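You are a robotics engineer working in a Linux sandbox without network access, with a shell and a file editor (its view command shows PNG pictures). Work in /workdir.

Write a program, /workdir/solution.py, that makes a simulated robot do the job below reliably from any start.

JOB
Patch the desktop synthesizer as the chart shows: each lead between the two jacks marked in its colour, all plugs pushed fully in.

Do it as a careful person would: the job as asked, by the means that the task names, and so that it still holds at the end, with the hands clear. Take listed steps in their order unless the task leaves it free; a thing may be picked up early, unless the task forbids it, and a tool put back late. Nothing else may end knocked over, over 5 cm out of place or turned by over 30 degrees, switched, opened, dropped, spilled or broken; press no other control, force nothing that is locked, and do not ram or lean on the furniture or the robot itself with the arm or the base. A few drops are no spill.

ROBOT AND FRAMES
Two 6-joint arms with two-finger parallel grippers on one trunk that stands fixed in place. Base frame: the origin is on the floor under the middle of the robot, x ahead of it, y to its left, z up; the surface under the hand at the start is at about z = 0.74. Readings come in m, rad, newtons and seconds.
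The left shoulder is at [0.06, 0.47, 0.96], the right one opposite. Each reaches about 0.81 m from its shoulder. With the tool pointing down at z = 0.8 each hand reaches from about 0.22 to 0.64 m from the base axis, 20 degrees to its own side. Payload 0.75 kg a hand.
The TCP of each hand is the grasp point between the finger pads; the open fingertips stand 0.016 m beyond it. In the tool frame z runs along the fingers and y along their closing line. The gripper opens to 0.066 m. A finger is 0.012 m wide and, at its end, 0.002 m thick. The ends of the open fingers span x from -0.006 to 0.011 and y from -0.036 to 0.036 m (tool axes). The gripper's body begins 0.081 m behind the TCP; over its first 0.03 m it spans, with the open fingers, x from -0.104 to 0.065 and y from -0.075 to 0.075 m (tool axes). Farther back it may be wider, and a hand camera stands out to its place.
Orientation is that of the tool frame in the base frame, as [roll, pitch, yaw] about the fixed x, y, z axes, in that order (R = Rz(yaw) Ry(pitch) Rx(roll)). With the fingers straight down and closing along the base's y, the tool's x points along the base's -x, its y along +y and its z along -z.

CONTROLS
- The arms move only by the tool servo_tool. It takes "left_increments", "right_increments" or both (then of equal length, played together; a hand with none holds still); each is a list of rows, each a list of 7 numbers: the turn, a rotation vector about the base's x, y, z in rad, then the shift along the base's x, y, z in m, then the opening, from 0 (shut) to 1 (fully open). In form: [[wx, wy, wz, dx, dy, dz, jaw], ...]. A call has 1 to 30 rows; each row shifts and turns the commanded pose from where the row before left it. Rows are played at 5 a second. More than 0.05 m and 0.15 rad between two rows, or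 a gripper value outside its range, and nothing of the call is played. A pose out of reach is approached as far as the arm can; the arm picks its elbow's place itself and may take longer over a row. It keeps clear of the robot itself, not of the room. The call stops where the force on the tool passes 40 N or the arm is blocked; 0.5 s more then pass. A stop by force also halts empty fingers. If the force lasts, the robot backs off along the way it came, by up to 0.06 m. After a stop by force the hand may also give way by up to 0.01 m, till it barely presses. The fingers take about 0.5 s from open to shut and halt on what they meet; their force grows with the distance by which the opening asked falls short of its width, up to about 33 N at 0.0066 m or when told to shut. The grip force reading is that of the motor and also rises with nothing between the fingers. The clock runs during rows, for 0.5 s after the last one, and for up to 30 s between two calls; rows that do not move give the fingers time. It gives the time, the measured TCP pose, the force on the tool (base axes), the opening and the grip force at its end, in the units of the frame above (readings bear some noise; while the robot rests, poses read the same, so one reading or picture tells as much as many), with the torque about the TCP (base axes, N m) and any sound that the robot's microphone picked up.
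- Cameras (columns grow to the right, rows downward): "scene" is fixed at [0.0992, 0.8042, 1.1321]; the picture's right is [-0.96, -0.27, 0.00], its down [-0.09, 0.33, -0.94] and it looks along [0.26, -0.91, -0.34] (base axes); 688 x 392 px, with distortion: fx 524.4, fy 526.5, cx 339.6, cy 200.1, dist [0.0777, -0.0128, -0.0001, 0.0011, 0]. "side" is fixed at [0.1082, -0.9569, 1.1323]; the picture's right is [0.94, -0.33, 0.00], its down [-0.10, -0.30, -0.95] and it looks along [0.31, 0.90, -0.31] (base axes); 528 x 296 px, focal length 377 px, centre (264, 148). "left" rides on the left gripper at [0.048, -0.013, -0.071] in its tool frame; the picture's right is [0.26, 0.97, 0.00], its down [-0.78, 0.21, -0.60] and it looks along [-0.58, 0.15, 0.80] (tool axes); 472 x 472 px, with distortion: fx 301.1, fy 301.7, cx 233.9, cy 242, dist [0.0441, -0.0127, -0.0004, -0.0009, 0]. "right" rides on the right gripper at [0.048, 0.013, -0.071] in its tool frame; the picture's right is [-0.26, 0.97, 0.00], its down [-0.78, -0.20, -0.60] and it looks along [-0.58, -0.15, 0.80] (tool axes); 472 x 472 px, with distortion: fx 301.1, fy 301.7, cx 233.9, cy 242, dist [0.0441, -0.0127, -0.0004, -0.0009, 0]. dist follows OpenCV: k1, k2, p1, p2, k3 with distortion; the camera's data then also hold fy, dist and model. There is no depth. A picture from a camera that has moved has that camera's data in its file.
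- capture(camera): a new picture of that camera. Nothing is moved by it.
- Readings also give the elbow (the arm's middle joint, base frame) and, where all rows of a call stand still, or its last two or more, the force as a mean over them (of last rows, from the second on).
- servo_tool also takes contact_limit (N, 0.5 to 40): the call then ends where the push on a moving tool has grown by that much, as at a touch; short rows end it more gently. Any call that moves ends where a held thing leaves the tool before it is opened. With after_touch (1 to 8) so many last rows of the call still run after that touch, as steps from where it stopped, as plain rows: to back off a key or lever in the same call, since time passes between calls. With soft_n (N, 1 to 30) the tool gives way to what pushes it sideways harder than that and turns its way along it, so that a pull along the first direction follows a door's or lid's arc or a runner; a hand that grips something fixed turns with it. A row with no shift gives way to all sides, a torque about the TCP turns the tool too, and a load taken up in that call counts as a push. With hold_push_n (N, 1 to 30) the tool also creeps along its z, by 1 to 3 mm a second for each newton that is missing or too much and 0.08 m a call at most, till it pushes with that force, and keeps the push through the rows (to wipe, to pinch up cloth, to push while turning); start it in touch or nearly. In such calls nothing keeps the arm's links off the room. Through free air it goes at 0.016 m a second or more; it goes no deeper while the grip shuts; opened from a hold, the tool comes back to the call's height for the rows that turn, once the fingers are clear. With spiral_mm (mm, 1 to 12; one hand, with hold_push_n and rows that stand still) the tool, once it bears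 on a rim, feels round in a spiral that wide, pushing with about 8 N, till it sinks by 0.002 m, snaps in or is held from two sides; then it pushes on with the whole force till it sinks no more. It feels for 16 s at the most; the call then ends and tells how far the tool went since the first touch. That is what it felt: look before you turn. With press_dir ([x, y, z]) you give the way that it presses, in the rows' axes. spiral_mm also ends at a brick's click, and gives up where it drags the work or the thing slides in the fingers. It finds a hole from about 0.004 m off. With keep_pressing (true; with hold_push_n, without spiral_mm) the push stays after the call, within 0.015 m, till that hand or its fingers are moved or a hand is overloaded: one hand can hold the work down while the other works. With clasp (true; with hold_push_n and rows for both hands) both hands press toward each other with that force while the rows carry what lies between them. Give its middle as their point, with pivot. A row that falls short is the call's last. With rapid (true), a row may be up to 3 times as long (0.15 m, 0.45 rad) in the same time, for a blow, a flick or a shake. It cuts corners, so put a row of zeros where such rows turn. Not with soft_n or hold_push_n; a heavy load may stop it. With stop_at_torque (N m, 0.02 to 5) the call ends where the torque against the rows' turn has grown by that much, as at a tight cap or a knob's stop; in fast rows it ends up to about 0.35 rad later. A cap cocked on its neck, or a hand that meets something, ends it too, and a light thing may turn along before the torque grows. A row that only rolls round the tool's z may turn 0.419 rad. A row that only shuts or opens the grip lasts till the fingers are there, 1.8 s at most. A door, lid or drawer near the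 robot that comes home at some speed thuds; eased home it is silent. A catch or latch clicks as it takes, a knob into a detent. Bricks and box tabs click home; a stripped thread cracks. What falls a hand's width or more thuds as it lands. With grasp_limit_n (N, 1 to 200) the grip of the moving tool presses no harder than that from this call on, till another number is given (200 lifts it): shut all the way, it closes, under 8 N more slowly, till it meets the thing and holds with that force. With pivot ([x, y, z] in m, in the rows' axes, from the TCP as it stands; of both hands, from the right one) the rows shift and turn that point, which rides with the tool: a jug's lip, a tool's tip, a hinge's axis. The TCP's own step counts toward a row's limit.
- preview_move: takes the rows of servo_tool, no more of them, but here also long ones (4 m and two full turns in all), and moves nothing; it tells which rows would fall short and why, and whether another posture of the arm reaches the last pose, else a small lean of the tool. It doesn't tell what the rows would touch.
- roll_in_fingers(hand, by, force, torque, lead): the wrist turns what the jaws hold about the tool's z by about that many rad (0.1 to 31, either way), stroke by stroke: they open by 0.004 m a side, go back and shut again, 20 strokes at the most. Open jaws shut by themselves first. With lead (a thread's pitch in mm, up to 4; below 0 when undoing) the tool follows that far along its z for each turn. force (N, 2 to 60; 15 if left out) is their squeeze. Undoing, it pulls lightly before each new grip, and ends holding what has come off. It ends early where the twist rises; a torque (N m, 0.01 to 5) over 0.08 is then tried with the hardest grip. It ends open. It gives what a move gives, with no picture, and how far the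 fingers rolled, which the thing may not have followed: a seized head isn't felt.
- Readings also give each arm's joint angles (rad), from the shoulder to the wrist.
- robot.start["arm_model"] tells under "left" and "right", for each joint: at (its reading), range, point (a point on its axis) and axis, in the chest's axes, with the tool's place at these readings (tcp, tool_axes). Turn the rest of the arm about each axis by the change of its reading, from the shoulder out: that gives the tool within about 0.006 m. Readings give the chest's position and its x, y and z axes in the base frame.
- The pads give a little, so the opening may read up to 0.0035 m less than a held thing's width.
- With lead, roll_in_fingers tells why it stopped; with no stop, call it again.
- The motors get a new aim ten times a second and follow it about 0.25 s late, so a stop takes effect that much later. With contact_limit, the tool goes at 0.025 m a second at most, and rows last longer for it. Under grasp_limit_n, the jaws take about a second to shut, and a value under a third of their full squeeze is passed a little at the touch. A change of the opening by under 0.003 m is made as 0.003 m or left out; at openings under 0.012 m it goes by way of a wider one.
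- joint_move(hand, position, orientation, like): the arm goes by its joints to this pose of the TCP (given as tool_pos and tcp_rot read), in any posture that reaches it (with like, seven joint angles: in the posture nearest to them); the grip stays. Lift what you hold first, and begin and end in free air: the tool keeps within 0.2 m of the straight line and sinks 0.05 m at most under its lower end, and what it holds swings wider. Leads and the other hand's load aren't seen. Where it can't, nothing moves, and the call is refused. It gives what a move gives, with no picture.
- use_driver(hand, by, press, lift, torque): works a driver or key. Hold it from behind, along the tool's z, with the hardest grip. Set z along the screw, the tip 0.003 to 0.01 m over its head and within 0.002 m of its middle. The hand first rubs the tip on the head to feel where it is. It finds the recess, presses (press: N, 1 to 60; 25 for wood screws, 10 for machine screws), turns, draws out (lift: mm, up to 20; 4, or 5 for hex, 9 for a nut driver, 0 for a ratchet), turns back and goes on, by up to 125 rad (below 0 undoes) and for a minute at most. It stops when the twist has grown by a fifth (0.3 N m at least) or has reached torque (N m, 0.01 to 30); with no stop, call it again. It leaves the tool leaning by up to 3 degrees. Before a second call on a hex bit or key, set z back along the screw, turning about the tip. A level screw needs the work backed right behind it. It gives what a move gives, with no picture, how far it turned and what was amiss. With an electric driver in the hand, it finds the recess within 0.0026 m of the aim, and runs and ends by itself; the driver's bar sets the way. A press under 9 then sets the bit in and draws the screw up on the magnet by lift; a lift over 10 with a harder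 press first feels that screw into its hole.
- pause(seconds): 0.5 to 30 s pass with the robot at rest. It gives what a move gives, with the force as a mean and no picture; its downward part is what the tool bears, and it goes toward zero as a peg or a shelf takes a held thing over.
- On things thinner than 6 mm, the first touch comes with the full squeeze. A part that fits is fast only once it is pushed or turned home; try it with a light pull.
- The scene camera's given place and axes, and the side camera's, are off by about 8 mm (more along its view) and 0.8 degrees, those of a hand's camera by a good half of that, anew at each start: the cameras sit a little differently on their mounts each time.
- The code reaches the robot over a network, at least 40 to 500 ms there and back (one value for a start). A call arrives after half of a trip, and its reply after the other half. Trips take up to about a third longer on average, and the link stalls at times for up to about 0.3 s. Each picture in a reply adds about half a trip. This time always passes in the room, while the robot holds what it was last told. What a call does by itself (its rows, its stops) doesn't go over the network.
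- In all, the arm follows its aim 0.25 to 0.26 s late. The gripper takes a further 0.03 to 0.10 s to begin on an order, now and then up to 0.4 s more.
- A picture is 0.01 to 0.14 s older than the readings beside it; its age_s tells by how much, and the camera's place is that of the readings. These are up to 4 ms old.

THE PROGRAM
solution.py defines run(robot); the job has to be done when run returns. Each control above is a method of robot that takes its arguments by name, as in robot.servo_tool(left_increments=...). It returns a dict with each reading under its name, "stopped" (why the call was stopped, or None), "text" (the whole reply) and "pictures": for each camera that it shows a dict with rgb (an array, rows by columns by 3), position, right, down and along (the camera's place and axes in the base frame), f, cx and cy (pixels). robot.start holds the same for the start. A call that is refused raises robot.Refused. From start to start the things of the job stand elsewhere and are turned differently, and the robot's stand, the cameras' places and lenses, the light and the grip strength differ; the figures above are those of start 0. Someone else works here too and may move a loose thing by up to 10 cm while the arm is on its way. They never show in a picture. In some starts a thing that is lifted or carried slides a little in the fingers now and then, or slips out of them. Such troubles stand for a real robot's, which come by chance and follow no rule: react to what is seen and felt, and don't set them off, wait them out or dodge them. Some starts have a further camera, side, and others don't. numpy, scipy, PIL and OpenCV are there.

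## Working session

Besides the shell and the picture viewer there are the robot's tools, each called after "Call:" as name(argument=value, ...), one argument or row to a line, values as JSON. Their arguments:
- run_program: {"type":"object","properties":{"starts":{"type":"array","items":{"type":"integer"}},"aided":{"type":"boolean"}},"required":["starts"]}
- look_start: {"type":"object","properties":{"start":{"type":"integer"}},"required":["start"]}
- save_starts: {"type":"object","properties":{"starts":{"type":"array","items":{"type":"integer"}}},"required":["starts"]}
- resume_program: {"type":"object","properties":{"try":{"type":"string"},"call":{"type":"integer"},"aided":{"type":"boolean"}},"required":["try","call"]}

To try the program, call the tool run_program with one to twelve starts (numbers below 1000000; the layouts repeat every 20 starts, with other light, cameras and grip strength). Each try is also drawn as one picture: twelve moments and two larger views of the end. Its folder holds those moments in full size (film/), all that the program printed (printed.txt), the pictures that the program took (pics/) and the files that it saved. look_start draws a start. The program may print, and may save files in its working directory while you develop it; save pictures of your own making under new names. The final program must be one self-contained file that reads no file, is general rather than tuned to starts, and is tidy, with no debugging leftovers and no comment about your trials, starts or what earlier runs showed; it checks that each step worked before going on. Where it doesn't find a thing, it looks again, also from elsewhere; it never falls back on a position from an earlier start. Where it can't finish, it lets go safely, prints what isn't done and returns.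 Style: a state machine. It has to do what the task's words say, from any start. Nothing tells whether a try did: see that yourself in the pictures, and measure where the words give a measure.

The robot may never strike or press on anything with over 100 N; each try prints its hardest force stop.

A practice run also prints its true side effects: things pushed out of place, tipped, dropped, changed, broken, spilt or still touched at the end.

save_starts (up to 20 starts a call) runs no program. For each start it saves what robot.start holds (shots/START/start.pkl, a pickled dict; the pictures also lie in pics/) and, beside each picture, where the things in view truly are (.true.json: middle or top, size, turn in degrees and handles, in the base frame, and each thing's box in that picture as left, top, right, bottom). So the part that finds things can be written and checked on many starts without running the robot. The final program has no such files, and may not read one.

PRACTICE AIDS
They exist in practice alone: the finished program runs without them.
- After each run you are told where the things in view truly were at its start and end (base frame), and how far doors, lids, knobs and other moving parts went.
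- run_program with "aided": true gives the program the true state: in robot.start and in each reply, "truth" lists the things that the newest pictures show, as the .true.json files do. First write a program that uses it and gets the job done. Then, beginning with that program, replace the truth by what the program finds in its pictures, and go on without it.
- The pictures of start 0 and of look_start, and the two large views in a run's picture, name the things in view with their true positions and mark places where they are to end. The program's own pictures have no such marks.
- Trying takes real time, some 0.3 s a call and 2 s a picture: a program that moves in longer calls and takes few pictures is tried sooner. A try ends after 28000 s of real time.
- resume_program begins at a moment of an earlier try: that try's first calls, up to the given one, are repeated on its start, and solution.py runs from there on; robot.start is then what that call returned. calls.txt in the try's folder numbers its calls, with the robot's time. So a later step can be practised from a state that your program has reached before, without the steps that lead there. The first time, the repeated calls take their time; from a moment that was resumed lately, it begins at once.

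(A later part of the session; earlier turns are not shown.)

Call:
run_program(
  starts=[2,11,0],
  aided=true,
)

```text
start 2: the program ran to its end; ended at 1465 s after 879 calls; force stops 1, the hardest at 40 N; side effects: none; picture: runs/017_start2/film.png
truly, at the start (base frame, m): green patch lead middle [0.47, 0.312, 0.751]; green patch plug middle [0.34, 0.331, 0.755], turned -91.0 degrees; green patch plug middle [0.339, 0.296, 0.755], turned -91.0 degrees; red patch lead middle [0.469, 0.242, 0.751]; red patch plug middle [0.339, 0.261, 0.755], turned -91.0 degrees; red patch plug middle [0.338, 0.226, 0.755], turned -91.0 degrees; white patch lead middle [0.469, 0.172, 0.751]; white patch plug middle [0.338, 0.191, 0.755], turned -91.0 degrees; white patch plug middle [0.338, 0.156, 0.755], turned -91.0 degrees; yellow patch lead middle [0.464, -0.248, 0.751]; yellow patch plug middle [0.333, -0.229, 0.755], turned -91.0 degrees; yellow patch plug middle [0.333, -0.264, 0.755], turned -91.0 degrees; orange patch lead middle [0.463, -0.318, 0.751]; orange patch plug middle [0.332, -0.299, 0.755], turned -91.0 degrees; orange patch plug middle [0.332, -0.334, 0.755], turned -91.0 degrees; blue patch lead middle [0.462, -0.388, 0.751]
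truly, at the end (base frame, m): green patch lead middle [0.541, -0.034, 0.831]; green patch plug middle [0.455, -0.011, 0.801], turned -113.0 degrees; green patch plug middle [0.454, -0.063, 0.801], turned -120.0 degrees; red patch lead middle [0.53, 0.049, 0.812]; red patch plug middle [0.456, 0.093, 0.801], turned 148.0 degrees; red patch plug middle [0.455, 0.041, 0.801], turned -112.0 degrees; white patch lead middle [0.387, -0.148, 0.801]; white patch plug middle [0.347, -0.12, 0.756], turned -56.0 degrees; white patch plug middle [0.412, -0.063, 0.801], turned -50.0 degrees; yellow patch lead middle [0.492, 0.004, 0.848]; yellow patch plug middle [0.453, -0.115, 0.801], turned -62.0 degrees; yellow patch plug middle [0.414, 0.093, 0.801], turned -75.0 degrees; orange patch lead middle [0.464, -0.311, 0.752]; orange patch plug middle [0.332, -0.298, 0.755], turned -90.0 degrees; orange patch plug middle [0.351, -0.266, 0.755], turned -129.0 degrees; blue patch lead middle [0.517, 0.034, 0.837]
the left hand can't reach [ 0.443 -0.161  0.836]
the left hand can't reach [ 0.444 -0.163  0.835]
the left hand was stopped: stopped in row 1 (left hand): the force on the tool passed its limit at 40 N (the readings are from after the stop); the commanded pose is now the measured one
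the yellow plug did not go in
the white plug could not be seen over its jack
the white plug was missed
the white plug was missed
the white plug was missed
the white plug was missed

start 11: the program ran to its end; ended at 1301 s after 659 calls; force stops 5, the hardest at 42 N; side effects: synth board is still touched; patch white b is still touched; picture: runs/017_start11/film.png
truly, at the start (base frame, m): green patch lead middle [0.473, 0.219, 0.751]; green patch plug middle [0.342, 0.237, 0.755], turned -90.0 degrees; green patch plug middle [0.342, 0.202, 0.755], turned -90.0 degrees; red patch lead middle [0.472, 0.149, 0.751]; red patch plug middle [0.342, 0.167, 0.755], turned -90.0 degrees; red patch plug middle [0.342, 0.132, 0.755], turned -90.0 degrees; white patch lead middle [0.472, 0.079, 0.751]; white patch plug middle [0.341, 0.097, 0.755], turned -90.0 degrees; white patch plug middle [0.341, 0.062, 0.755], turned -90.0 degrees; yellow patch lead middle [0.469, -0.341, 0.751]; yellow patch plug middle [0.339, -0.323, 0.755], turned -90.0 degrees; yellow patch plug middle [0.338, -0.358, 0.755], turned -90.0 degrees; orange patch lead middle [0.469, -0.411, 0.751]; orange patch plug middle [0.338, -0.393, 0.755], turned -90.0 degrees; orange patch plug middle [0.338, -0.428, 0.755], turned -90.0 degrees; blue patch lead middle [0.468, -0.481, 0.751]
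truly, at the end (base frame, m): green patch lead middle [0.536, -0.145, 0.808]; green patch plug middle [0.459, -0.105, 0.801], turned -149.0 degrees; green patch plug middle [0.458, -0.157, 0.801], turned -126.0 degrees; red patch lead middle [0.531, -0.057, 0.804]; red patch plug middle [0.459, -0.001, 0.801], turned 122.0 degrees; red patch plug middle [0.459, -0.053, 0.801], turned -118.0 degrees; white patch lead middle [0.434, -0.181, 0.814]; white patch plug middle [0.561, -0.027, 0.768], turned -85.0 degrees; white patch plug middle [0.331, -0.282, 0.758], turned -135.0 degrees; yellow patch lead middle [0.49, -0.099, 0.823]; yellow patch plug middle [0.458, -0.209, 0.801], turned -89.0 degrees; yellow patch plug middle [0.417, -0.001, 0.801], turned -57.0 degrees; orange patch lead middle [0.471, -0.411, 0.751]; orange patch plug middle [0.339, -0.393, 0.755], turned -90.0 degrees; orange patch plug middle [0.341, -0.428, 0.755], turned -92.0 degrees; blue patch lead middle [0.52, -0.073, 0.817]
the right hand was stopped: stopped in row 1 (right hand): the force on the tool passed its limit at 42 N (the readings are from after the stop); the commanded pose is now the measured one
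the white plug could not be seen over its jack
the right hand was stopped: stopped in row 1 (right hand): the force on the tool passed its limit at 40 N (the readings are from after the stop); the commanded pose is now the measured one
the white plug could not be seen over its jack
the white plug could not be seen over its jack
the right hand was stopped: stopped in row 1 (right hand): the force on the tool passed its limit at 40 N (the readings are from after the stop); the commanded pose is now the measured one
the white plug could not be seen over its jack
the right hand was stopped: stopped in row 1 (right hand): the force on the tool passed its limit at 40 N (the readings are from after the stop); the commanded pose is now the measured one
the right hand was stopped: stopped in row 1 (right hand): the force on the tool passed its limit at 42 N (the readings are from after the stop); the commanded pose is now the measured one

start 0: the program ran to its end; ended at 72 s after 35 calls; force stops 0; side effects: none; picture: runs/017_start0/film.png
truly, at the start (base frame, m): green patch lead middle [0.356, 0.277, 0.751]; green patch plug middle [0.225, 0.292, 0.755], turned -89.0 degrees; green patch plug middle [0.225, 0.257, 0.755], turned -89.0 degrees; red patch lead middle [0.357, 0.207, 0.751]; red patch plug middle [0.226, 0.222, 0.755], turned -89.0 degrees; red patch plug middle [0.227, 0.187, 0.755], turned -89.0 degrees; white patch lead middle [0.358, 0.137, 0.751]; white patch plug middle [0.227, 0.152, 0.755], turned -89.0 degrees; white patch plug middle [0.228, 0.117, 0.755], turned -89.0 degrees; yellow patch lead middle [0.366, -0.283, 0.751]; yellow patch plug middle [0.235, -0.268, 0.755], turned -89.0 degrees; yellow patch plug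 middle [0.236, -0.303, 0.755], turned -89.0 degrees; orange patch lead middle [0.368, -0.353, 0.751]; orange patch plug middle [0.237, -0.338, 0.755], turned -89.0 degrees; orange patch plug middle [0.237, -0.373, 0.755], turned -89.0 degrees; blue patch lead middle [0.369, -0.423, 0.751]
truly, at the end (base frame, m): green patch lead middle [0.356, 0.277, 0.751]; green patch plug middle [0.225, 0.292, 0.755], turned -89.0 degrees; green patch plug middle [0.225, 0.257, 0.755], turned -89.0 degrees; red patch lead middle [0.357, 0.207, 0.751]; red patch plug middle [0.226, 0.222, 0.755], turned -89.0 degrees; red patch plug middle [0.227, 0.187, 0.755], turned -89.0 degrees; white patch lead middle [0.358, 0.137, 0.751]; white patch plug middle [0.227, 0.152, 0.755], turned -89.0 degrees; white patch plug middle [0.228, 0.117, 0.755], turned -89.0 degrees; yellow patch lead middle [0.366, -0.283, 0.751]; yellow patch plug middle [0.235, -0.268, 0.755], turned -89.0 degrees; yellow patch plug middle [0.236, -0.303, 0.755], turned -89.0 degrees; orange patch lead middle [0.368, -0.353, 0.751]; orange patch plug middle [0.237, -0.338, 0.755], turned -89.0 degrees; orange patch plug middle [0.237, -0.373, 0.755], turned -89.0 degrees; blue patch lead middle [0.369, -0.423, 0.751]
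the chart could not be read
```

```bash
cd /workdir; ls; ls runs | tail; wc -l src/*.py dev.py exp.py; cat out.sh; cat mk.sh
```

```text
D.npy
base.py
cal.pkl
dev.py
draw.py
exp.py
exp_obs.py
g.py
kin.py
lib.py
mk.sh
mont.py
out.sh
pair.py
pics
runs
shots
show.py
solution.py
src
start0
t1.py
t10.py
t11.py
t12.py
t13.py
t14.py
t15.py
t16.py
t17.py
t18.py
t19.py
t2.py
t20.py
t21.py
t22.py
t23.py
t24.py
t25.py
t26.py
t27.py
t28.py
t29.py
t3.py
t30.py
t31.py
t32.py
t33.py
t4.py
t5.py
t6.py
t7.py
t8.py
t9.py
v
zoom.py
010_start2
011_start2
012_start2
013_start2
014_start2
015_start0
016_start2
017_start0
017_start11
017_start2
  150 src/a_geom.py
   90 src/b_cam.py
  134 src/c_calib.py
  128 src/d_panel.py
   68 src/e_fingers.py
  171 src/f_plugs.py
   55 src/g_chart.py
   72 src/k_room.py
  207 src/m_hand.py
  172 src/n_plan.py
  338 src/p_job.py
  113 dev.py
    1 exp.py
 1699 total
sed 's/np.float64//g; s/array//g; s/\[ */[/g; s/  */ /g' runs/$1/out.txt | grep -E "${2:-.}" | cut -c1-${3:-330}
cat src/[a-y]_*.py dev.py exp.py > solution.py
```

```bash
cd /workdir; cat src/p_job.py
```

```text
# --------------------------------------------------------------------------
# The job
# --------------------------------------------------------------------------

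HOVER = 0.0025                          # height of the pin's tip over the jack while it is lined up
CREEP = 0.0006                          # how far the hand creeps forward as it starts down
HOME_HEIGHT = 0.012                     # of the barrel's middle over the panel
# Where to aim, ahead of the hand and to its left, when the pin keeps missing the hole.
NUDGES = [(0, 0, 0), (0.001, 0, 0), (-0.001, 0, 0), (0, 0, 0), (0.001, 0.0007, 0), (-0.001, -0.0007, 0)]
# Places round the synthesizer, in the panel's frame, where a plug is looked for.
SEARCH_PLACES = [(x, sign * y) for sign in (-1, 1)
                 for x, y in ((-0.12, 0.28), (-0.13, 0.09), (0.0, 0.27), (0.0, 0.08), (0.1, 0.28), (-0.05, 0.42), (0.1, 0.1))]


def mounts_of(readings):
    """Each hand camera's pose in its tool's frame, as the robot states it."""
    mounts = {}
    for side in SIDES:
        picture = Picture(readings["pictures"][side])
        rot = Rotation.from_euler("xyz", readings[f"{side}_tcp_rot"]).as_matrix()
        mounts[side] = rot.T @ (picture.pos - readings[f"{side}_tool_pos"]), rot.T @ picture.rot
    return mounts


class Job:
    """A state machine: each state is a method that does one step and gives the next state."""

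    def __init__(self, robot):
        readings = dict(robot.start)
        self.calibration = Calibration(mounts_of(readings))
        self.hands = {side: Hand(robot, side, self.calibration, readings) for side in SIDES}
        self.patch = {}                                     # jack -> colour, from the chart
        self.seated = {}                                    # jack -> colour, once the plug is home
        self.lying = {colour: [] for colour in COLOURS}     # the free plugs, as last seen
        self.failures = []                                  # (jack, way in) of each attempt that failed
        self.jack = self.way = None                         # the task at hand
        self.plug = self.grip = self.laid = None            # the plug to take, how, and where to lay it
        self.held = None                                    # the plug in the fingers, in tool axes
        self.watches = []                                   # poses left from which to watch it go in
        self.sightings = 0                                  # how many looks its axis rests on
        self.aim = self.tip = None                          # where its tip should be, and is, from the jack
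        self.tries = 0

    def run(self):
        state = self.survey
        while state is not None:
            try:
                state = state()
            except Trouble as trouble:
                print(trouble)
                state = self.recover

    @property
    def hand(self):
        return self.hands[self.grip.side]

    @property
    def watcher(self):
        return self.hands[OTHER[self.grip.side]]

    def alone(self, side):
        """The hand of this side, with the other one out of its way."""
        self.hands[OTHER[side]].park()
        return self.hands[side]

    def look(self, hand):
        picture = hand.look()
        picture.rings = track_panel(self.calibration, picture, [jack for jack in JACKS if jack not in self.seated])
        return picture

    def look_from(self, hand, local, azimuth, lean, distance, row=130):
        """A picture of a place in the panel's frame; the azimuth counts toward the robot's middle."""
        hand.jaw = FULL_OPENING
        hand.travel(hand.view_of(self.calibration.from_panel(local), azimuth * INWARD[hand.side], lean, distance, row), pace=0.04)
        return self.look(hand)

    # ---- getting to know the place ----

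    def survey(self):
        for side in SIDES:
            hand = self.alone(side)
            outward = -INWARD[side]
            for offset in ((0, 0), (0, 0.1), (0, -0.1), (0.08, 0), (-0.08, 0), (0.08, 0.18), (-0.08, 0.18), (0.08, -0.18), (-0.08, -0.18)):
                target = self.calibration.from_panel([offset[0], outward * (offset[1] + 0.02), 0])
                hand.travel(hand.view_of(target, -0.26 * outward, 0.1, 0.3, 150), pace=0.04)
                if len(locate_panel(self.calibration, hand.look())) >= 5:
                    break
            else:
                raise Trouble("the synthesizer was not found")
            self.look_from(hand, [0, 0.05 * outward, 0], -0.3, 0.55, 0.24, 100)
            self.look_from(hand, [-0.03, 0.15 * outward, 0], 0.0, -0.45, 0.2, 150)
            picture = self.look_from(hand, [-0.115, 0.28 * outward, LYING_Z - PANEL_Z], 0.0, -0.5, 0.2, 120)
            measure_fingers(self.calibration, picture)
            for colour in COLOURS:
                self.lying[colour] += self.plugs_in(picture, colour)[:2]
        return self.study_chart

    def study_chart(self):
        nearer = "left" if self.calibration.centre[1] > 0 else "right"
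        for lean, distance, row in ((0.75, 0.38, 155), (0.6, 0.36, 170), (0.9, 0.33, 175)):
            for side in (nearer, OTHER[nearer]):
                picture = self.look_from(self.alone(side), CHART_MIDDLE, 0.1, lean, distance, row)
                patch = read_chart(self.calibration, picture)
                if patch is not None:
                    self.patch = {jack: colour for colour, jacks in patch.items() for jack in jacks}
                    return self.choose
        raise Trouble("the chart could not be read")

    # ---- finding and taking a plug ----

    def choose(self):
        if len(self.seated) == len(self.patch):
            return self.finish

        def setbacks(jack, way):
            return sum(0.7 * (jack == failed) * np.exp(-abs(way.azimuth - tried.azimuth) / 0.2) * (way.side == tried.side)
                       for failed, tried in self.failures)

        self.jack, self.way = next_plug(self.hands, self.patch, self.seated, self.lying, setbacks)
        return self.find

    def plugs_in(self, picture, colour, near=None, half=0.2):
        """The free plugs of a colour that a picture shows, the clearest first."""
        calibration = self.calibration
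        if near is None:
            near = picture.on_level([picture.centre - [0, 90]], LYING_Z)[0]
        standing = [calibration.jack(jack) + height * UP for jack in self.seated if self.seated[jack] == colour
                    for height in (-0.01, 0.0, 0.01, 0.02)]
        found = []
        for z, on_panel in ((LYING_Z, False), (calibration.centre[2] + BARREL_RADIUS, True)):
            for score, middle, axis in find_lying_plugs(picture, colour, near, half, z):
                local = calibration.to_panel(middle)
                over_case = np.all((local[:2] > CASE_LOW[:2]) & (local[:2] < CASE_HIGH[:2]))
                sight = unit(middle - picture.pos)
                if (score > (0.78 if colour == "white" else 0.62) and over_case == on_panel and local[0] < 0.15 and middle[0] > PLATFORM_X
                        and all(np.linalg.norm(np.cross(point - picture.pos, sight)) > 0.008 for point in standing)):
                    found.append((score, Plug(colour, middle, axis)))
        return [plug for _, plug in sorted(found, key=lambda entry: -entry[0])]

    def find(self):
        colour, calibration = self.patch[self.jack], self.calibration
        known = [calibration.to_panel(plug.middle)[:2] for plug in self.lying[colour]]
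        start = known[0] if known else grid_place(self.jack)[:2]
        for place in known + sorted(SEARCH_PLACES, key=lambda place: np.linalg.norm(start - place)):
            local = [*place, LYING_Z - PANEL_Z]
            y = calibration.from_panel(local)[1]
            side = self.way.side if abs(y) < 0.15 else "left" if y > 0 else "right"
            picture = self.look_from(self.alone(side), local, 0.1, -0.3, 0.22, 130)
            plugs = self.plugs_in(picture, colour)[:2]
            if plugs:
                self.lying[colour] = plugs
                return self.plan_grip
        raise Trouble(f"no free {colour} plug was found")

    def plan_grip(self):
        colour, taker, ring = self.patch[self.jack], self.hands[self.way.side], self.calibration.jack(self.jack)
        options = [(*best_grip(taker, plug, self.seated), plug) for plug in self.lying[colour]]
        cost, self.grip, self.plug = min(options, key=lambda option: min(option[0], 9) + np.linalg.norm(option[2].middle - ring) / 0.02)
        self.laid = None
        if cost == np.inf:
            self.grip, self.laid = self.place_to_lay(any_grips(self.hands, self.plug, self.seated))
        return self.pick

    def place_to_lay(self, grips):
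        colour = self.plug.colour
        others = [plug for plugs in self.lying.values() for plug in plugs if plug is not self.plug]
        ends = [self.calibration.jack(jack) for jack in self.seated if self.seated[jack] == colour]
        ends += [plug.middle for plug in [*others, self.plug] if plug.colour == colour]
        return laying_place(self.hands, colour, grips, self.way.side, ends[0], self.seated, others)

    def sight_plug(self, hand, plug, within):
        """Look again at a lying plug from close by; None if it is no longer there."""
        picture = hand.look()
        measure_fingers(self.calibration, picture)
        seen = [(np.linalg.norm(middle - plug.middle) - 0.01 * axis @ plug.axis, middle, axis)
                for _, middle, axis in find_lying_plugs(picture, plug.colour, plug.middle, 0.055, plug.middle[2])]
        _, middle, axis = min(seen, key=lambda entry: entry[0], default=(0, plug.middle, plug.axis))
        if np.linalg.norm(middle - plug.middle) > within:
            return None
        fits = [fit_plug([picture], plug.colour, middle, way * axis, spread_of((0.003, 0.003, 0.0002), (0.1, 0.1, 0.01))) for way in (1, -1)]
        middle, axis, count = max(fits, key=lambda fit: fit[2] + 4 * fit[1] @ plug.axis)
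        return Plug(plug.colour, np.append(middle[:2], plug.middle[2]), unit(axis * [1, 1, 0])) if count >= 14 else None

    def touch_down(self, pose, height):
        """Lower the hand from a height over a pose until it rests on what is below."""
        self.hand.settle(shifted(pose, height * UP))
        push = Push(self.hand, PAD)
        while push.force < 1.5 and push.depth < height + 0.016:
            push.step(0.0035)

    def pick(self):
        hand, plug = self.alone(self.grip.side), self.plug
        hand.jaw = PICK_OPENING
        hand.travel(shifted(grip_pose(plug, self.grip), 0.03 * UP))
        for within in (0.025, 0.012, 0.008):
            plug = self.sight_plug(hand, plug, within)
            if plug is None or grip_cost(hand, plug, self.grip, self.seated) == np.inf:
                return self.find
            pose = grip_pose(plug, self.grip)
            if np.linalg.norm((hand.pose()[0] - pose[0])[:2]) < 0.005:
                break
            hand.settle(shifted(pose, 0.02 * UP))
        self.touch_down(pose, 0.003)
        hand.set_jaw(0.0)
        if not self.holding():
            raise Trouble(f"the {plug.colour} plug was missed")
        self.held = Plug(plug.colour, HELD_MIDDLE, HELD_AXIS)
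        self.lying[plug.colour] = [other for other in self.lying[plug.colour] if other is not self.plug]
        hand.move(shifted(hand.pose(), 0.025 * UP), pace=0.01)
        return self.carry if self.laid is None else self.lay

    def holding(self):
        return self.hand.jaw == 0 and 0.0065 < self.hand.opening < 0.0135

    def lay(self):
        hand, pose = self.alone(self.grip.side), grip_pose(self.laid, self.grip)
        hand.travel(shifted(pose, 0.025 * UP), pace=0.025)
        self.touch_down(pose, 0.007)
        hand.set_jaw(PICK_OPENING)
        self.held = None
        self.lying[self.laid.colour].insert(0, self.laid)
        hand.move(shifted(hand.pose(), 0.025 * UP), pace=0.01)
        return self.choose

    # ---- putting it in ----

    def over_jack(self, offset):
        return upright_pose(self.held.middle, self.held.axis, self.calibration.jack(self.jack) + offset, self.way.azimuth)

    def carry(self):
        self.hand.travel(self.over_jack(0.018 * UP), pace=0.025)
        if not self.holding():
            raise Trouble(f"the {self.held.colour} plug slipped out")
        low = self.over_jack(np.zeros(3))
        self.watches = watch_poses(self.watcher, low, self.hand.aim_for(low), self.jack, self.seated)
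        self.aim, self.tries = -CREEP * heading(self.way.azimuth), 0
        return self.watch

    def watch(self):
        if not self.watches:
            raise Trouble(f"the {self.held.colour} plug could not be seen over its jack")
        self.watcher.jaw = FULL_OPENING
        self.watcher.travel(self.watches.pop(0), pace=0.035)
        self.sightings = 0
        return self.line_up

    def measure(self):
        """See the held plug with both cameras: its tip from the jack, and its axis; None if unclear."""
        pictures = [self.look(self.hand), self.look(self.watcher)]
        pos, rot = self.calibration.place(pictures[0]).tool_pos, pictures[0].tool_rot
        colour, before, along = self.held
        middle, axis, count = fit_held_plug(pictures, colour, before, along, search=self.sightings == 0)
        if count < 36 and self.sightings > 0:
            middle, axis, count = fit_held_plug(pictures, colour, before, along, search=True)
        if count < 30:
            return None
        steady = np.linalg.norm(middle - before) < 0.002 and np.linalg.norm(axis - along) < 0.07
        self.sightings = self.sightings * steady + 1
        front = middle + 0.5 * BARREL_HALF * axis
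        axis = unit(along + (axis - along) / min(self.sightings, 3))
        self.held = Plug(colour, front - 0.5 * BARREL_HALF * axis, axis)
        return pos + rot @ (self.held.middle + PIN_TIP * axis) - self.calibration.jack(self.jack), rot @ axis

    def line_up(self):
        for tolerance in np.linspace(0.0006, 0.0012, 8):
            seen = self.measure()
            if seen is None:
                return self.watch
            self.tip, axis = seen
            off = np.linalg.norm((self.tip - self.aim)[:2])
            if off < tolerance and 0.0005 < self.tip[2] < HOVER + 0.002 and np.linalg.norm(axis[:2]) < 0.035:
                return self.enter
            self.hand.settle(self.over_jack(self.aim + (HOVER if self.tip[2] < 0.012 else 0.004) * UP))
        raise Trouble(f"the {self.held.colour} plug could not be lined up with its jack")

    def enter(self):
        hand, height = self.hand, self.tip[2]
        push = Push(hand, self.held.middle)
        while push.force < 4 and push.depth < height + 0.004:
            push.step(0.002)
        inside = push.depth > height + 0.003
        seen = None if inside else self.measure()
        if inside or (seen is not None and seen[0][2] < -0.0009 and np.linalg.norm(seen[0][:2]) < 0.0015):
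            while not push.snapped and push.force < (30 if push.depth > height + 0.004 else 9) and push.depth < height + 0.02:
                push.step(0.004)
        push.relax()
        if push.snapped:
            return self.release
        self.tries += 1
        if self.tries == len(NUDGES):
            raise Trouble(f"the {self.held.colour} plug did not go in")
        if seen is not None and np.linalg.norm(seen[0][:2]) > 0.001:
            self.aim = (self.aim + (self.tip - seen[0]) * [1, 1, 0]) / 2
        else:
            self.aim = rot_z(self.way.azimuth) @ (np.array(NUDGES[self.tries]) - [CREEP, 0, 0])
        hand.move(shifted(hand.pose(), (push.depth + 0.002) * UP), pace=0.004)
        return self.watch if self.tries == 3 and self.watches else self.line_up

    def release(self):
        hand = self.hand
        hand.set_jaw(RELEASE_OPENING)
        self.seated[self.jack], self.held = self.held.colour, None
        pose = hand.pose()
        hand.move(shifted(pose, -0.025 * pose[1][:, 2]), pace=0.008)
        self.standing([self.look(hand), self.look(self.watcher)], self.jack)
        self.watcher.park()
        return self.choose

    def standing(self, pictures, jack):
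        """How far a jack's plug stands out beyond home; None if it isn't seen."""
        home = self.calibration.jack(jack) + HOME_HEIGHT * UP
        pictures = [self.calibration.place(picture) for picture in pictures]
        middle, _, count = fit_plug(pictures, self.patch[jack], home, -UP, spread_of((0.0015, 0.0015, 0.004), 0.03))
        return (middle - home)[2] if count >= 24 else None

    # ---- ending ----

    def recover(self):
        self.failures.append((self.jack, self.way))
        if self.grip is None or len(self.failures) > 8:
            return None
        self.hand.move(shifted(self.hand.pose(), 0.03 * UP), pace=0.006)
        if self.holding():
            self.grip, self.laid = self.place_to_lay([(0.0, self.grip)])
            return self.lay
        self.held = None
        return self.choose

    def finish(self):
        for hand in self.hands.values():
            hand.park()
        return None


def run(robot):
    Job(robot).run()
```

```bash
cd /workdir; cat src/m_hand.py src/n_plan.py
```

```text
# --------------------------------------------------------------------------
# Moving a hand
# --------------------------------------------------------------------------

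FULL_OPENING = 0.066
TRAVEL_Z = 0.925    # a held plug hangs clear of the seated plugs' cables at this height of the TCP


class Trouble(Exception):
    """A step could not be done."""


def azimuth_of(rot):
    return np.arctan2(-rot[0, 1], rot[1, 1])


def shifted(pose, shift):
    return pose[0] + shift, pose[1]


def between(start, end, pace):
    """Poses from start to end: the place moves straight, azimuth and lean change evenly."""
    swing = wrap(azimuth_of(end[1]) - azimuth_of(start[1]))
    first, last = (rot_z(-azimuth_of(rot)) @ rot for _, rot in (start, end))
    tilt = turn_between(first, last)
    count = int(max(np.linalg.norm(end[0] - start[0]) / pace, np.hypot(swing, np.linalg.norm(tilt)) / (4.5 * pace))) + 1
    return [(start[0] + share * (end[0] - start[0]),
             rot_z(azimuth_of(start[1]) + share * swing) @ turn(share * tilt) @ first)
            for share in np.arange(1, count + 1) / count]


class Hand:
    """One arm, moved in true poses: the calibration and the joints' friction are allowed for."""

    # How far each joint trails its command while it moves (rad), and its stiffness (N m / rad).
    TRAIL = np.array([0.0033, 0.0135, 0.008, 0.003, 0.0025, 0.003])
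    STIFFNESS = np.array([51.0, 250.0, 260.0, 84.0, 110.0, 10.0])
    # The range in which the joints are used: short of their ends, and of a straight elbow or wrist.
    LOW = np.array([-2.0, -1.2, 0.55, -2.7, 0.22, -2.85])
    HIGH = np.array([2.0, 1.15, 2.75, 2.7, 2.1, 2.85])

    def __init__(self, robot, side, calibration, readings):
        self.robot, self.side, self.calibration, self.readings = robot, side, calibration, readings
        self.lead = np.zeros(6)     # how far each joint's command is ahead of the joint
        self.jaw = FULL_OPENING
        self.parked = False

    def reading(self, name):
        return np.array(self.readings[f"{self.side}_{name}"], float)

    @property
    def opening(self):
        return float(self.reading("opening"))

    def read_pose(self):
        return self.reading("tool_pos"), Rotation.from_euler("xyz", self.reading("tcp_rot")).as_matrix()

    @property
    def joints(self):
        """The joint angles; worked out from the pose, which is read more finely, where the two agree."""
        coarse = np.delete(self.reading("joint angles"), 2)
        fine = inverse(self.side, *self.read_pose())
        return fine if fine is not None and np.abs(fine - coarse).max() < 0.02 else coarse

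    def pose(self):
        return self.calibration.true_pose(self.side, self.joints, *self.read_pose())

    def look(self):
        raw = self.robot.capture(camera=self.side)["pictures"][self.side]
        self.calibration.moved(self.side, self.joints)
        return self.calibration.place(Picture(raw, self.side, self.joints, self.opening))

    def posture(self, pose):
        """The joint readings for a pose, if they lie within the range in use."""
        q = self.calibration.read_joints(self.side, *pose)
        return q if q is not None and np.all((q > self.LOW) & (q < self.HIGH)) else None

    def aim_for(self, pose):
        q = self.calibration.read_joints(self.side, *pose)
        if q is None:
            raise Trouble(f"the {self.side} hand can't reach {np.round(pose[0], 3)}")
        return q

    def command(self, commands):
        """Take the joints' commands through these values; gives the text of the last reply."""
        rows, pose = [], forward(self.side, self.joints + self.lead)
        for command in [*commands, commands[-1]]:
            before, pose = pose, forward(self.side, command)
            step = np.concatenate([turn_between(before[1], pose[1]), pose[0] - before[0]])
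            parts = int(max(np.linalg.norm(step[:3]) / 0.145, np.linalg.norm(step[3:]) / 0.048)) + 1
            rows += [[*(step / parts).tolist(), self.jaw / FULL_OPENING]] * parts
        self.parked = False
        for first in range(0, len(rows), 30):
            reply = self.robot.servo_tool(**{f"{self.side}_increments": rows[first:first + 30]})
            self.readings.update(reply)
            self.calibration.moved(self.side, self.joints)
            if reply["stopped"]:
                self.lead = np.zeros(6)
                raise Trouble(f"the {self.side} hand was stopped: {reply['stopped']}")
        return reply["text"]

    def follow(self, aims):
        """Take the joints through these readings, leading each by its friction."""
        turning, lead = self.joints, np.clip(self.lead, -self.TRAIL, self.TRAIL)
        commands = []
        for aim in aims:
            going = (np.abs(aim - turning) > 0.001) | ((aim - turning) * lead > 0)
            lead = np.where(going, np.sign(aim - turning) * self.TRAIL, lead)
            turning = np.where(going, aim, turning)
            commands.append(aim + lead)
        self.command(commands)
        self.lead = lead

    def move(self, *waypoints, pace=0.02):
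        """Go through true poses along straight lines; pace is the distance per row."""
        legs = zip([self.pose(), *waypoints], waypoints)
        self.follow([self.aim_for(pose) for start, end in legs for pose in between(start, end, pace)])

    def settle(self, pose):
        """Come down onto a pose with every joint under way, so that friction acts alike each time."""
        aim = self.aim_for(pose)
        above = self.aim_for(shifted(pose, 0.008 * UP)) - aim
        above = np.where(above < -0.002, -1, 1) * np.maximum(np.abs(above), 0.009)
        self.follow([aim + share * above for share in (1, 1, 0.6, 0.3, 0)])

    def raised(self, pose):
        """A pose over this one at the height for travel, drawn toward the shoulder if need be."""
        homeward = unit((shoulder(self.side) - pose[0]) * [1, 1, 0])
        for back in np.arange(0, 0.15, 0.01):
            higher = shifted(pose, max(TRAVEL_Z - pose[0][2], 0) * UP + back * homeward)
            q = self.calibration.read_joints(self.side, *higher)
            if q is not None and q[2] < self.HIGH[2] + 0.1:
                return higher
        raise Trouble(f"the {self.side} hand can't get over {np.round(pose[0], 3)}")

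    def travel(self, pose, pace=0.03):
        """Go up, across by the joints, and down to a pose."""
        here = self.pose()
        start, end = self.raised(here), self.raised(pose)
        first, last = self.aim_for(start), self.aim_for(end)
        count = int(max(np.linalg.norm(end[0] - start[0]) / pace, np.abs(last - first).max() / (4.5 * pace))) + 1
        across = []
        for q in np.linspace(first, last, count + 1)[1:]:
            pos, rot = forward(self.side, q)
            lifted = inverse(self.side, pos + (TRAVEL_Z - pos[2]) * UP, rot) if pos[2] < TRAVEL_Z - 0.015 else None
            across.append(q if lifted is None or np.abs(lifted - q).max() > 0.8 else lifted)
        up, down = ([self.aim_for(on_way) for on_way in between(*leg, 0.7 * pace)] for leg in ((here, start), (end, pose)))
        self.follow(up + across + down)

    def park(self):
        if not self.parked:
            inward = INWARD[self.side]
            self.travel((np.array([0.3, -0.38 * inward, 1.0]), leaning(0.3 * inward, 0.1)), pace=0.04)
            self.parked = True

    def set_jaw(self, width):
        self.jaw = width
        self.command([self.joints + self.lead])

    def pose_to_see(self, target, rot, distance, row=130):
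        """Tool pose that has a point in the middle of a row of the camera's picture."""
        mount_pos, mount_rot = self.calibration.camera_in_tool(self.side)
        sight = mount_rot @ unit([0.0, (row - 240) / 300, 1.0])
        return target - rot @ (mount_pos + distance * sight), rot

    def view_of(self, target, azimuth, lean, distance, row=130):
        """The reachable pose nearest to the wished one from which the camera sees a point."""
        outward = np.arctan2(*(target - shoulder(self.side))[1::-1])
        changes = itertools.product(np.arange(0, 1.1, 0.1), np.arange(0, 1.1, 0.25))
        for more, share in sorted(changes, key=lambda change: change[0] + 0.3 * change[1]):
            pose = self.pose_to_see(target, leaning(azimuth + share * wrap(outward - azimuth), lean + more), distance, row)
            if self.posture(pose) is not None:
                return pose
        raise Trouble(f"the {self.side} hand can't get a view of {np.round(target, 2)}")


class Push:
    """A hand going straight down step by step.

    What it falls short by is force; the soft joints are led so that this force
    stays upright and acts at the given point (in tool axes).
    """

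    def __init__(self, hand, point):
        self.hand, self.start = hand, hand.read_pose()
        torques = downward_torques(hand.side, hand.joints, placed(point, self.start))
        self.lead_per_newton = torques / hand.STIFFNESS
        self.give = torques @ self.lead_per_newton
        self.friction = np.clip(hand.lead, -hand.TRAIL, hand.TRAIL)
        self.depth, self.force, self.snapped = 0.0, 0.0, False

    def step(self, distance):
        hand, wanted = self.hand, self.depth + distance
        aim = inverse(hand.side, *shifted(self.start, -wanted * UP))
        if aim is None:
            raise Trouble(f"the {hand.side} hand can't go lower")
        command = aim + self.friction + self.force * self.lead_per_newton
        self.snapped |= "snap" in hand.command([command])
        hand.lead = command - hand.joints
        self.depth = self.start[0][2] - hand.read_pose()[0][2]
        self.force = max(0.0, self.force + (wanted - self.depth) / self.give)

    def relax(self):
        self.hand.command([self.hand.joints + self.hand.lead / 2, self.hand.joints])
        self.hand.lead, self.force = np.zeros(6), 0.0


# --------------------------------------------------------------------------
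# Choosing grips, ways in and the order of work
# --------------------------------------------------------------------------

Plug = namedtuple("Plug", "colour middle axis")
Grip = namedtuple("Grip", "side lean twist")
WayIn = namedtuple("WayIn", "side azimuth cost blockers")

GRIP_BEHIND = 0.005     # how far behind the barrel's middle a plug is gripped
PICK_OPENING, RELEASE_OPENING = 0.03, 0.022
# A plug is taken with the hand leaning over its cable; it then goes in with the hand leaning the other way.
PICK_LEAN = -0.72
HELD_AXIS = np.array([0.78, 0.0, 0.626])
HELD_MIDDLE = PAD + GRIP_BEHIND * HELD_AXIS


def strain(q):
    """Grows as a posture nears the ends of the joints' range."""
    return (np.exp((Hand.LOW - q) / 0.15) + np.exp((q - Hand.HIGH) / 0.15)).sum()


def grip_pose(plug, grip):
    rot = leaning(np.arctan2(-plug.axis[1], -plug.axis[0]) + grip.twist, grip.lean)
    return plug.middle - GRIP_BEHIND * plug.axis - rot @ PAD, rot


def grip_cost(hand, plug, grip, seated):
    """How awkward it is to take or lay a plug with this grip; infinite if it can't be done."""
    pose = grip_pose(plug, grip)
    q = hand.posture(pose)
    if q is None:
        return np.inf
    body = room_gap(hand.calibration, placed(BODY_POINTS, pose), seated)
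    fingers = room_gap(hand.calibration, placed(finger_points(PICK_OPENING), shifted(pose, 0.008 * UP)), seated)
    if body < 0.008 or fingers < 0.002:
        return np.inf
    return strain(q) + np.exp((0.008 - body) / 0.008) + np.exp((0.002 - fingers) / 0.005) + 8 * np.sin(grip.twist) ** 2


def best_grip(hand, plug, seated):
    """The cost and the grip, of those with which a plug can be put into a jack."""
    grips = [Grip(hand.side, PICK_LEAN, twist) for twist in (0.0, 0.12, -0.12, 0.24, -0.24, 0.34, -0.34)]
    return min((grip_cost(hand, plug, grip, seated), grip) for grip in grips)


def upright_pose(middle, axis, tip, azimuth):
    """Tool pose that has a held plug (given in tool axes) upright, with its pin's tip at a place."""
    rot = leaning(azimuth, np.arctan2(axis[0], axis[2]))
    rot = turn(np.cross(rot @ axis, -UP)) @ rot
    return tip - rot @ (middle + PIN_TIP * axis), rot


def ways_in(hands, jack):
    """Every way to bring a plug into a jack, with the jacks whose plugs would be in the way."""
    ways = []
    for hand, azimuth in itertools.product(hands.values(), np.arange(-0.6, 2.0, 0.1)):
        calibration, azimuth = hand.calibration, azimuth * INWARD[hand.side]
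        home = upright_pose(HELD_MIDDLE, HELD_AXIS, calibration.jack(jack) - (PIN_TIP - BARREL_HALF) * UP, azimuth)
        postures = [hand.posture(pose) for pose in (home, shifted(home, 0.035 * UP))]
        if any(q is None for q in postures):
            continue
        body, fingers = placed(BODY_POINTS, home), placed(finger_points(RELEASE_OPENING), home)
        gap = room_gap(calibration, body)
        if gap < 0.005 or room_gap(calibration, fingers) < 0.002:
            continue
        between_fingers = placed(finger_points(0.0) * [1, 0, 1], home)
        gaps = post_gaps(calibration.to_panel(np.vstack([body, fingers, between_fingers])), JACKS, BARREL_RADIUS, SEATED_HEIGHT)
        blockers = {other: np.exp((0.003 - gap) / 0.003) for other, gap in zip(JACKS, gaps) if other != jack}
        bend = min(q[4] for q in postures)
        cost = strain(postures[0]) + ((bend - 0.6) / 0.4) ** 2 + np.exp((0.005 - gap) / 0.006) + 0.6 * abs(azimuth)
        ways.append(WayIn(hand.side, azimuth, cost, blockers))
    return ways


def next_plug(hands, patch, seated, lying, setbacks):
    """The jack to fill next and the way into it, so that the whole rest of the job goes most easily."""
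    calibration = hands["left"].calibration
    jacks = [jack for jack in patch if jack not in seated]
    stages = np.arange(2 ** len(jacks))
    filled = {jack: np.ones(len(stages), bool) for jack in seated}
    filled.update({jack: (stages >> k) % 2 == 1 for k, jack in enumerate(jacks)})
    ends_in = {colour: sum(1 * filled[jack] for jack in patch if patch[jack] == colour) for colour in COLOURS}
    across = {colour: np.mean([calibration.to_panel(plug.middle)[1] for plug in plugs]) for colour, plugs in lying.items() if plugs}
    costs, choices = [], []
    for jack in jacks:
        colour, ways = patch[jack], ways_in(hands, jack)
        if not ways:
            raise Trouble(f"no hand reaches the jack in column {jack[0] + 1}")
        handing = {side: 4.0 * all(best_grip(hand, plug, seated)[0] == np.inf for plug in lying[colour])
                   for side, hand in hands.items()}
        table = np.array([way.cost + handing[way.side] + setbacks(jack, way)
                          + sum(3 * way.blockers[other] * filled[other] for other in patch if other != jack) for way in ways])
        cost = table.min(axis=0)
        for other in set(COLOURS) - {colour}:
            cost += 1.0 * (ends_in[other] == 1)
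            if colour in across and other in across and 0 < across[other] / across[colour] < 1:
                cost += 0.3 * (ends_in[other] == 0)
        if colour in across:
            cost += 1.0 * (ends_in[colour] == 0) * abs(across[colour] - grid_place(jack)[1])
        costs.append(cost)
        choices.append(ways[table[:, 0].argmin()])
    rest = np.zeros(len(stages))
    for stage in stages[-2::-1]:
        totals = [np.inf if stage >> k & 1 else cost[stage] + rest[stage | 1 << k] for k, cost in enumerate(costs)]
        rest[stage] = min(totals)
    best = int(np.argmin(totals))
    return jacks[best], choices[best]


def any_grips(hands, plug, seated):
    """The grips with which a plug can be taken just to be laid elsewhere, each with its cost."""
    grips = [Grip(*choice) for choice in itertools.product(SIDES, (PICK_LEAN, -0.35, 0.0, 0.35, 0.6), (0.0, np.pi))]
    costs = [grip_cost(hands[grip.side], plug, grip, seated) for grip in grips]
    return [(cost, grip) for cost, grip in zip(costs, grips) if cost < np.inf]


def laying_place(hands, colour, grips, taker, anchor, seated, others):
    """One of the grips, and where to lay a plug with it so that the taker can grip it well.

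    anchor is the place of the lead's other end; others are the plugs that lie about.
    """
    calibration, direct = hands[taker].calibration, Grip(taker, PICK_LEAN, 0.0)
    places = []
    for x, y, yaw in itertools.product((-0.135, -0.115), np.arange(-0.3, 0.31, 0.025), np.arange(-np.pi, np.pi, np.pi / 12)):
        laid = Plug(colour, calibration.from_panel([x, y, LYING_Z - PANEL_Z]), heading(yaw + calibration.yaw))
        span = np.linalg.norm(anchor - laid.middle)
        if span > 0.32 or any(np.linalg.norm(other.middle - laid.middle) < 0.055 for other in others):
            continue
        cost = grip_cost(hands[taker], laid, direct, seated)
        if cost < np.inf:
            turned = [grip_cost(hands[taker], laid._replace(axis=rot_z(off) @ laid.axis), direct, seated) for off in (-0.2, 0.2)]
            places.append((cost + np.minimum(turned, 3).mean() + 0.5 * unit(anchor - laid.middle) @ laid.axis + span, laid))
    best = (np.inf, None, None)
    for last, laid in sorted(places, key=lambda place: place[0]):
        for first, grip in grips:
            if first + last < best[0]:
                cost = first + last + grip_cost(hands[grip.side], laid, grip, seated)
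                best = (cost, grip, laid) if cost < best[0] else best
    if best[0] == np.inf:
        raise Trouble(f"there is no way to lay the {colour} plug ready for the {taker} hand")
    return best[1:]


def sight_gap(calibration, eye, target, seated):
    """How near a line of sight passes to the seated plugs."""
    return min(post_gaps(calibration.to_panel(np.linspace(target, eye, 40)), seated, BARREL_RADIUS, 0.04), default=1.0)


def watch_poses(watcher, holder_pose, holder_q, jack, seated):
    """Poses from which one hand sees from the side how the other meets a jack, the best first."""
    calibration, ring = watcher.calibration, watcher.calibration.jack(jack)
    facing, inward = azimuth_of(holder_pose[1]), INWARD[watcher.side]
    views = []
    for angle, lean, distance in itertools.product(np.arange(1.2, 2.55, 0.1), (0.45, 0.6, 0.75, 0.9), (0.18, 0.21, 0.24, 0.28, 0.33)):
        pose = watcher.pose_to_see(ring + 0.015 * UP, leaning(facing + inward * angle, lean), distance)
        q = watcher.posture(pose)
        if q is None:
            continue
        apart = arms_gap(watcher.side, q, holder_q)
        if apart < 0.04 or room_gap(calibration, placed(np.vstack([BODY_POINTS, finger_points(FULL_OPENING)]), pose)) < 0.045:
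            continue
        eye = placed(calibration.camera_in_tool(watcher.side)[0], pose)
        hidden = np.clip(1 - sight_gap(calibration, eye, ring, seated) / 0.014, 0, 1)
        views.append((strain(q) + 4 * hidden + ((angle - 1.95) / 0.35) ** 2 + ((lean - 0.75) / 0.3) ** 2 + distance / 0.08, angle, pose))
    views.sort(key=lambda view: view[0])
    unlike = []
    for _, angle, pose in views:
        if all(abs(angle - other) > 0.15 for other, _ in unlike):
            unlike.append((angle, pose))
    return [pose for _, pose in unlike]
```

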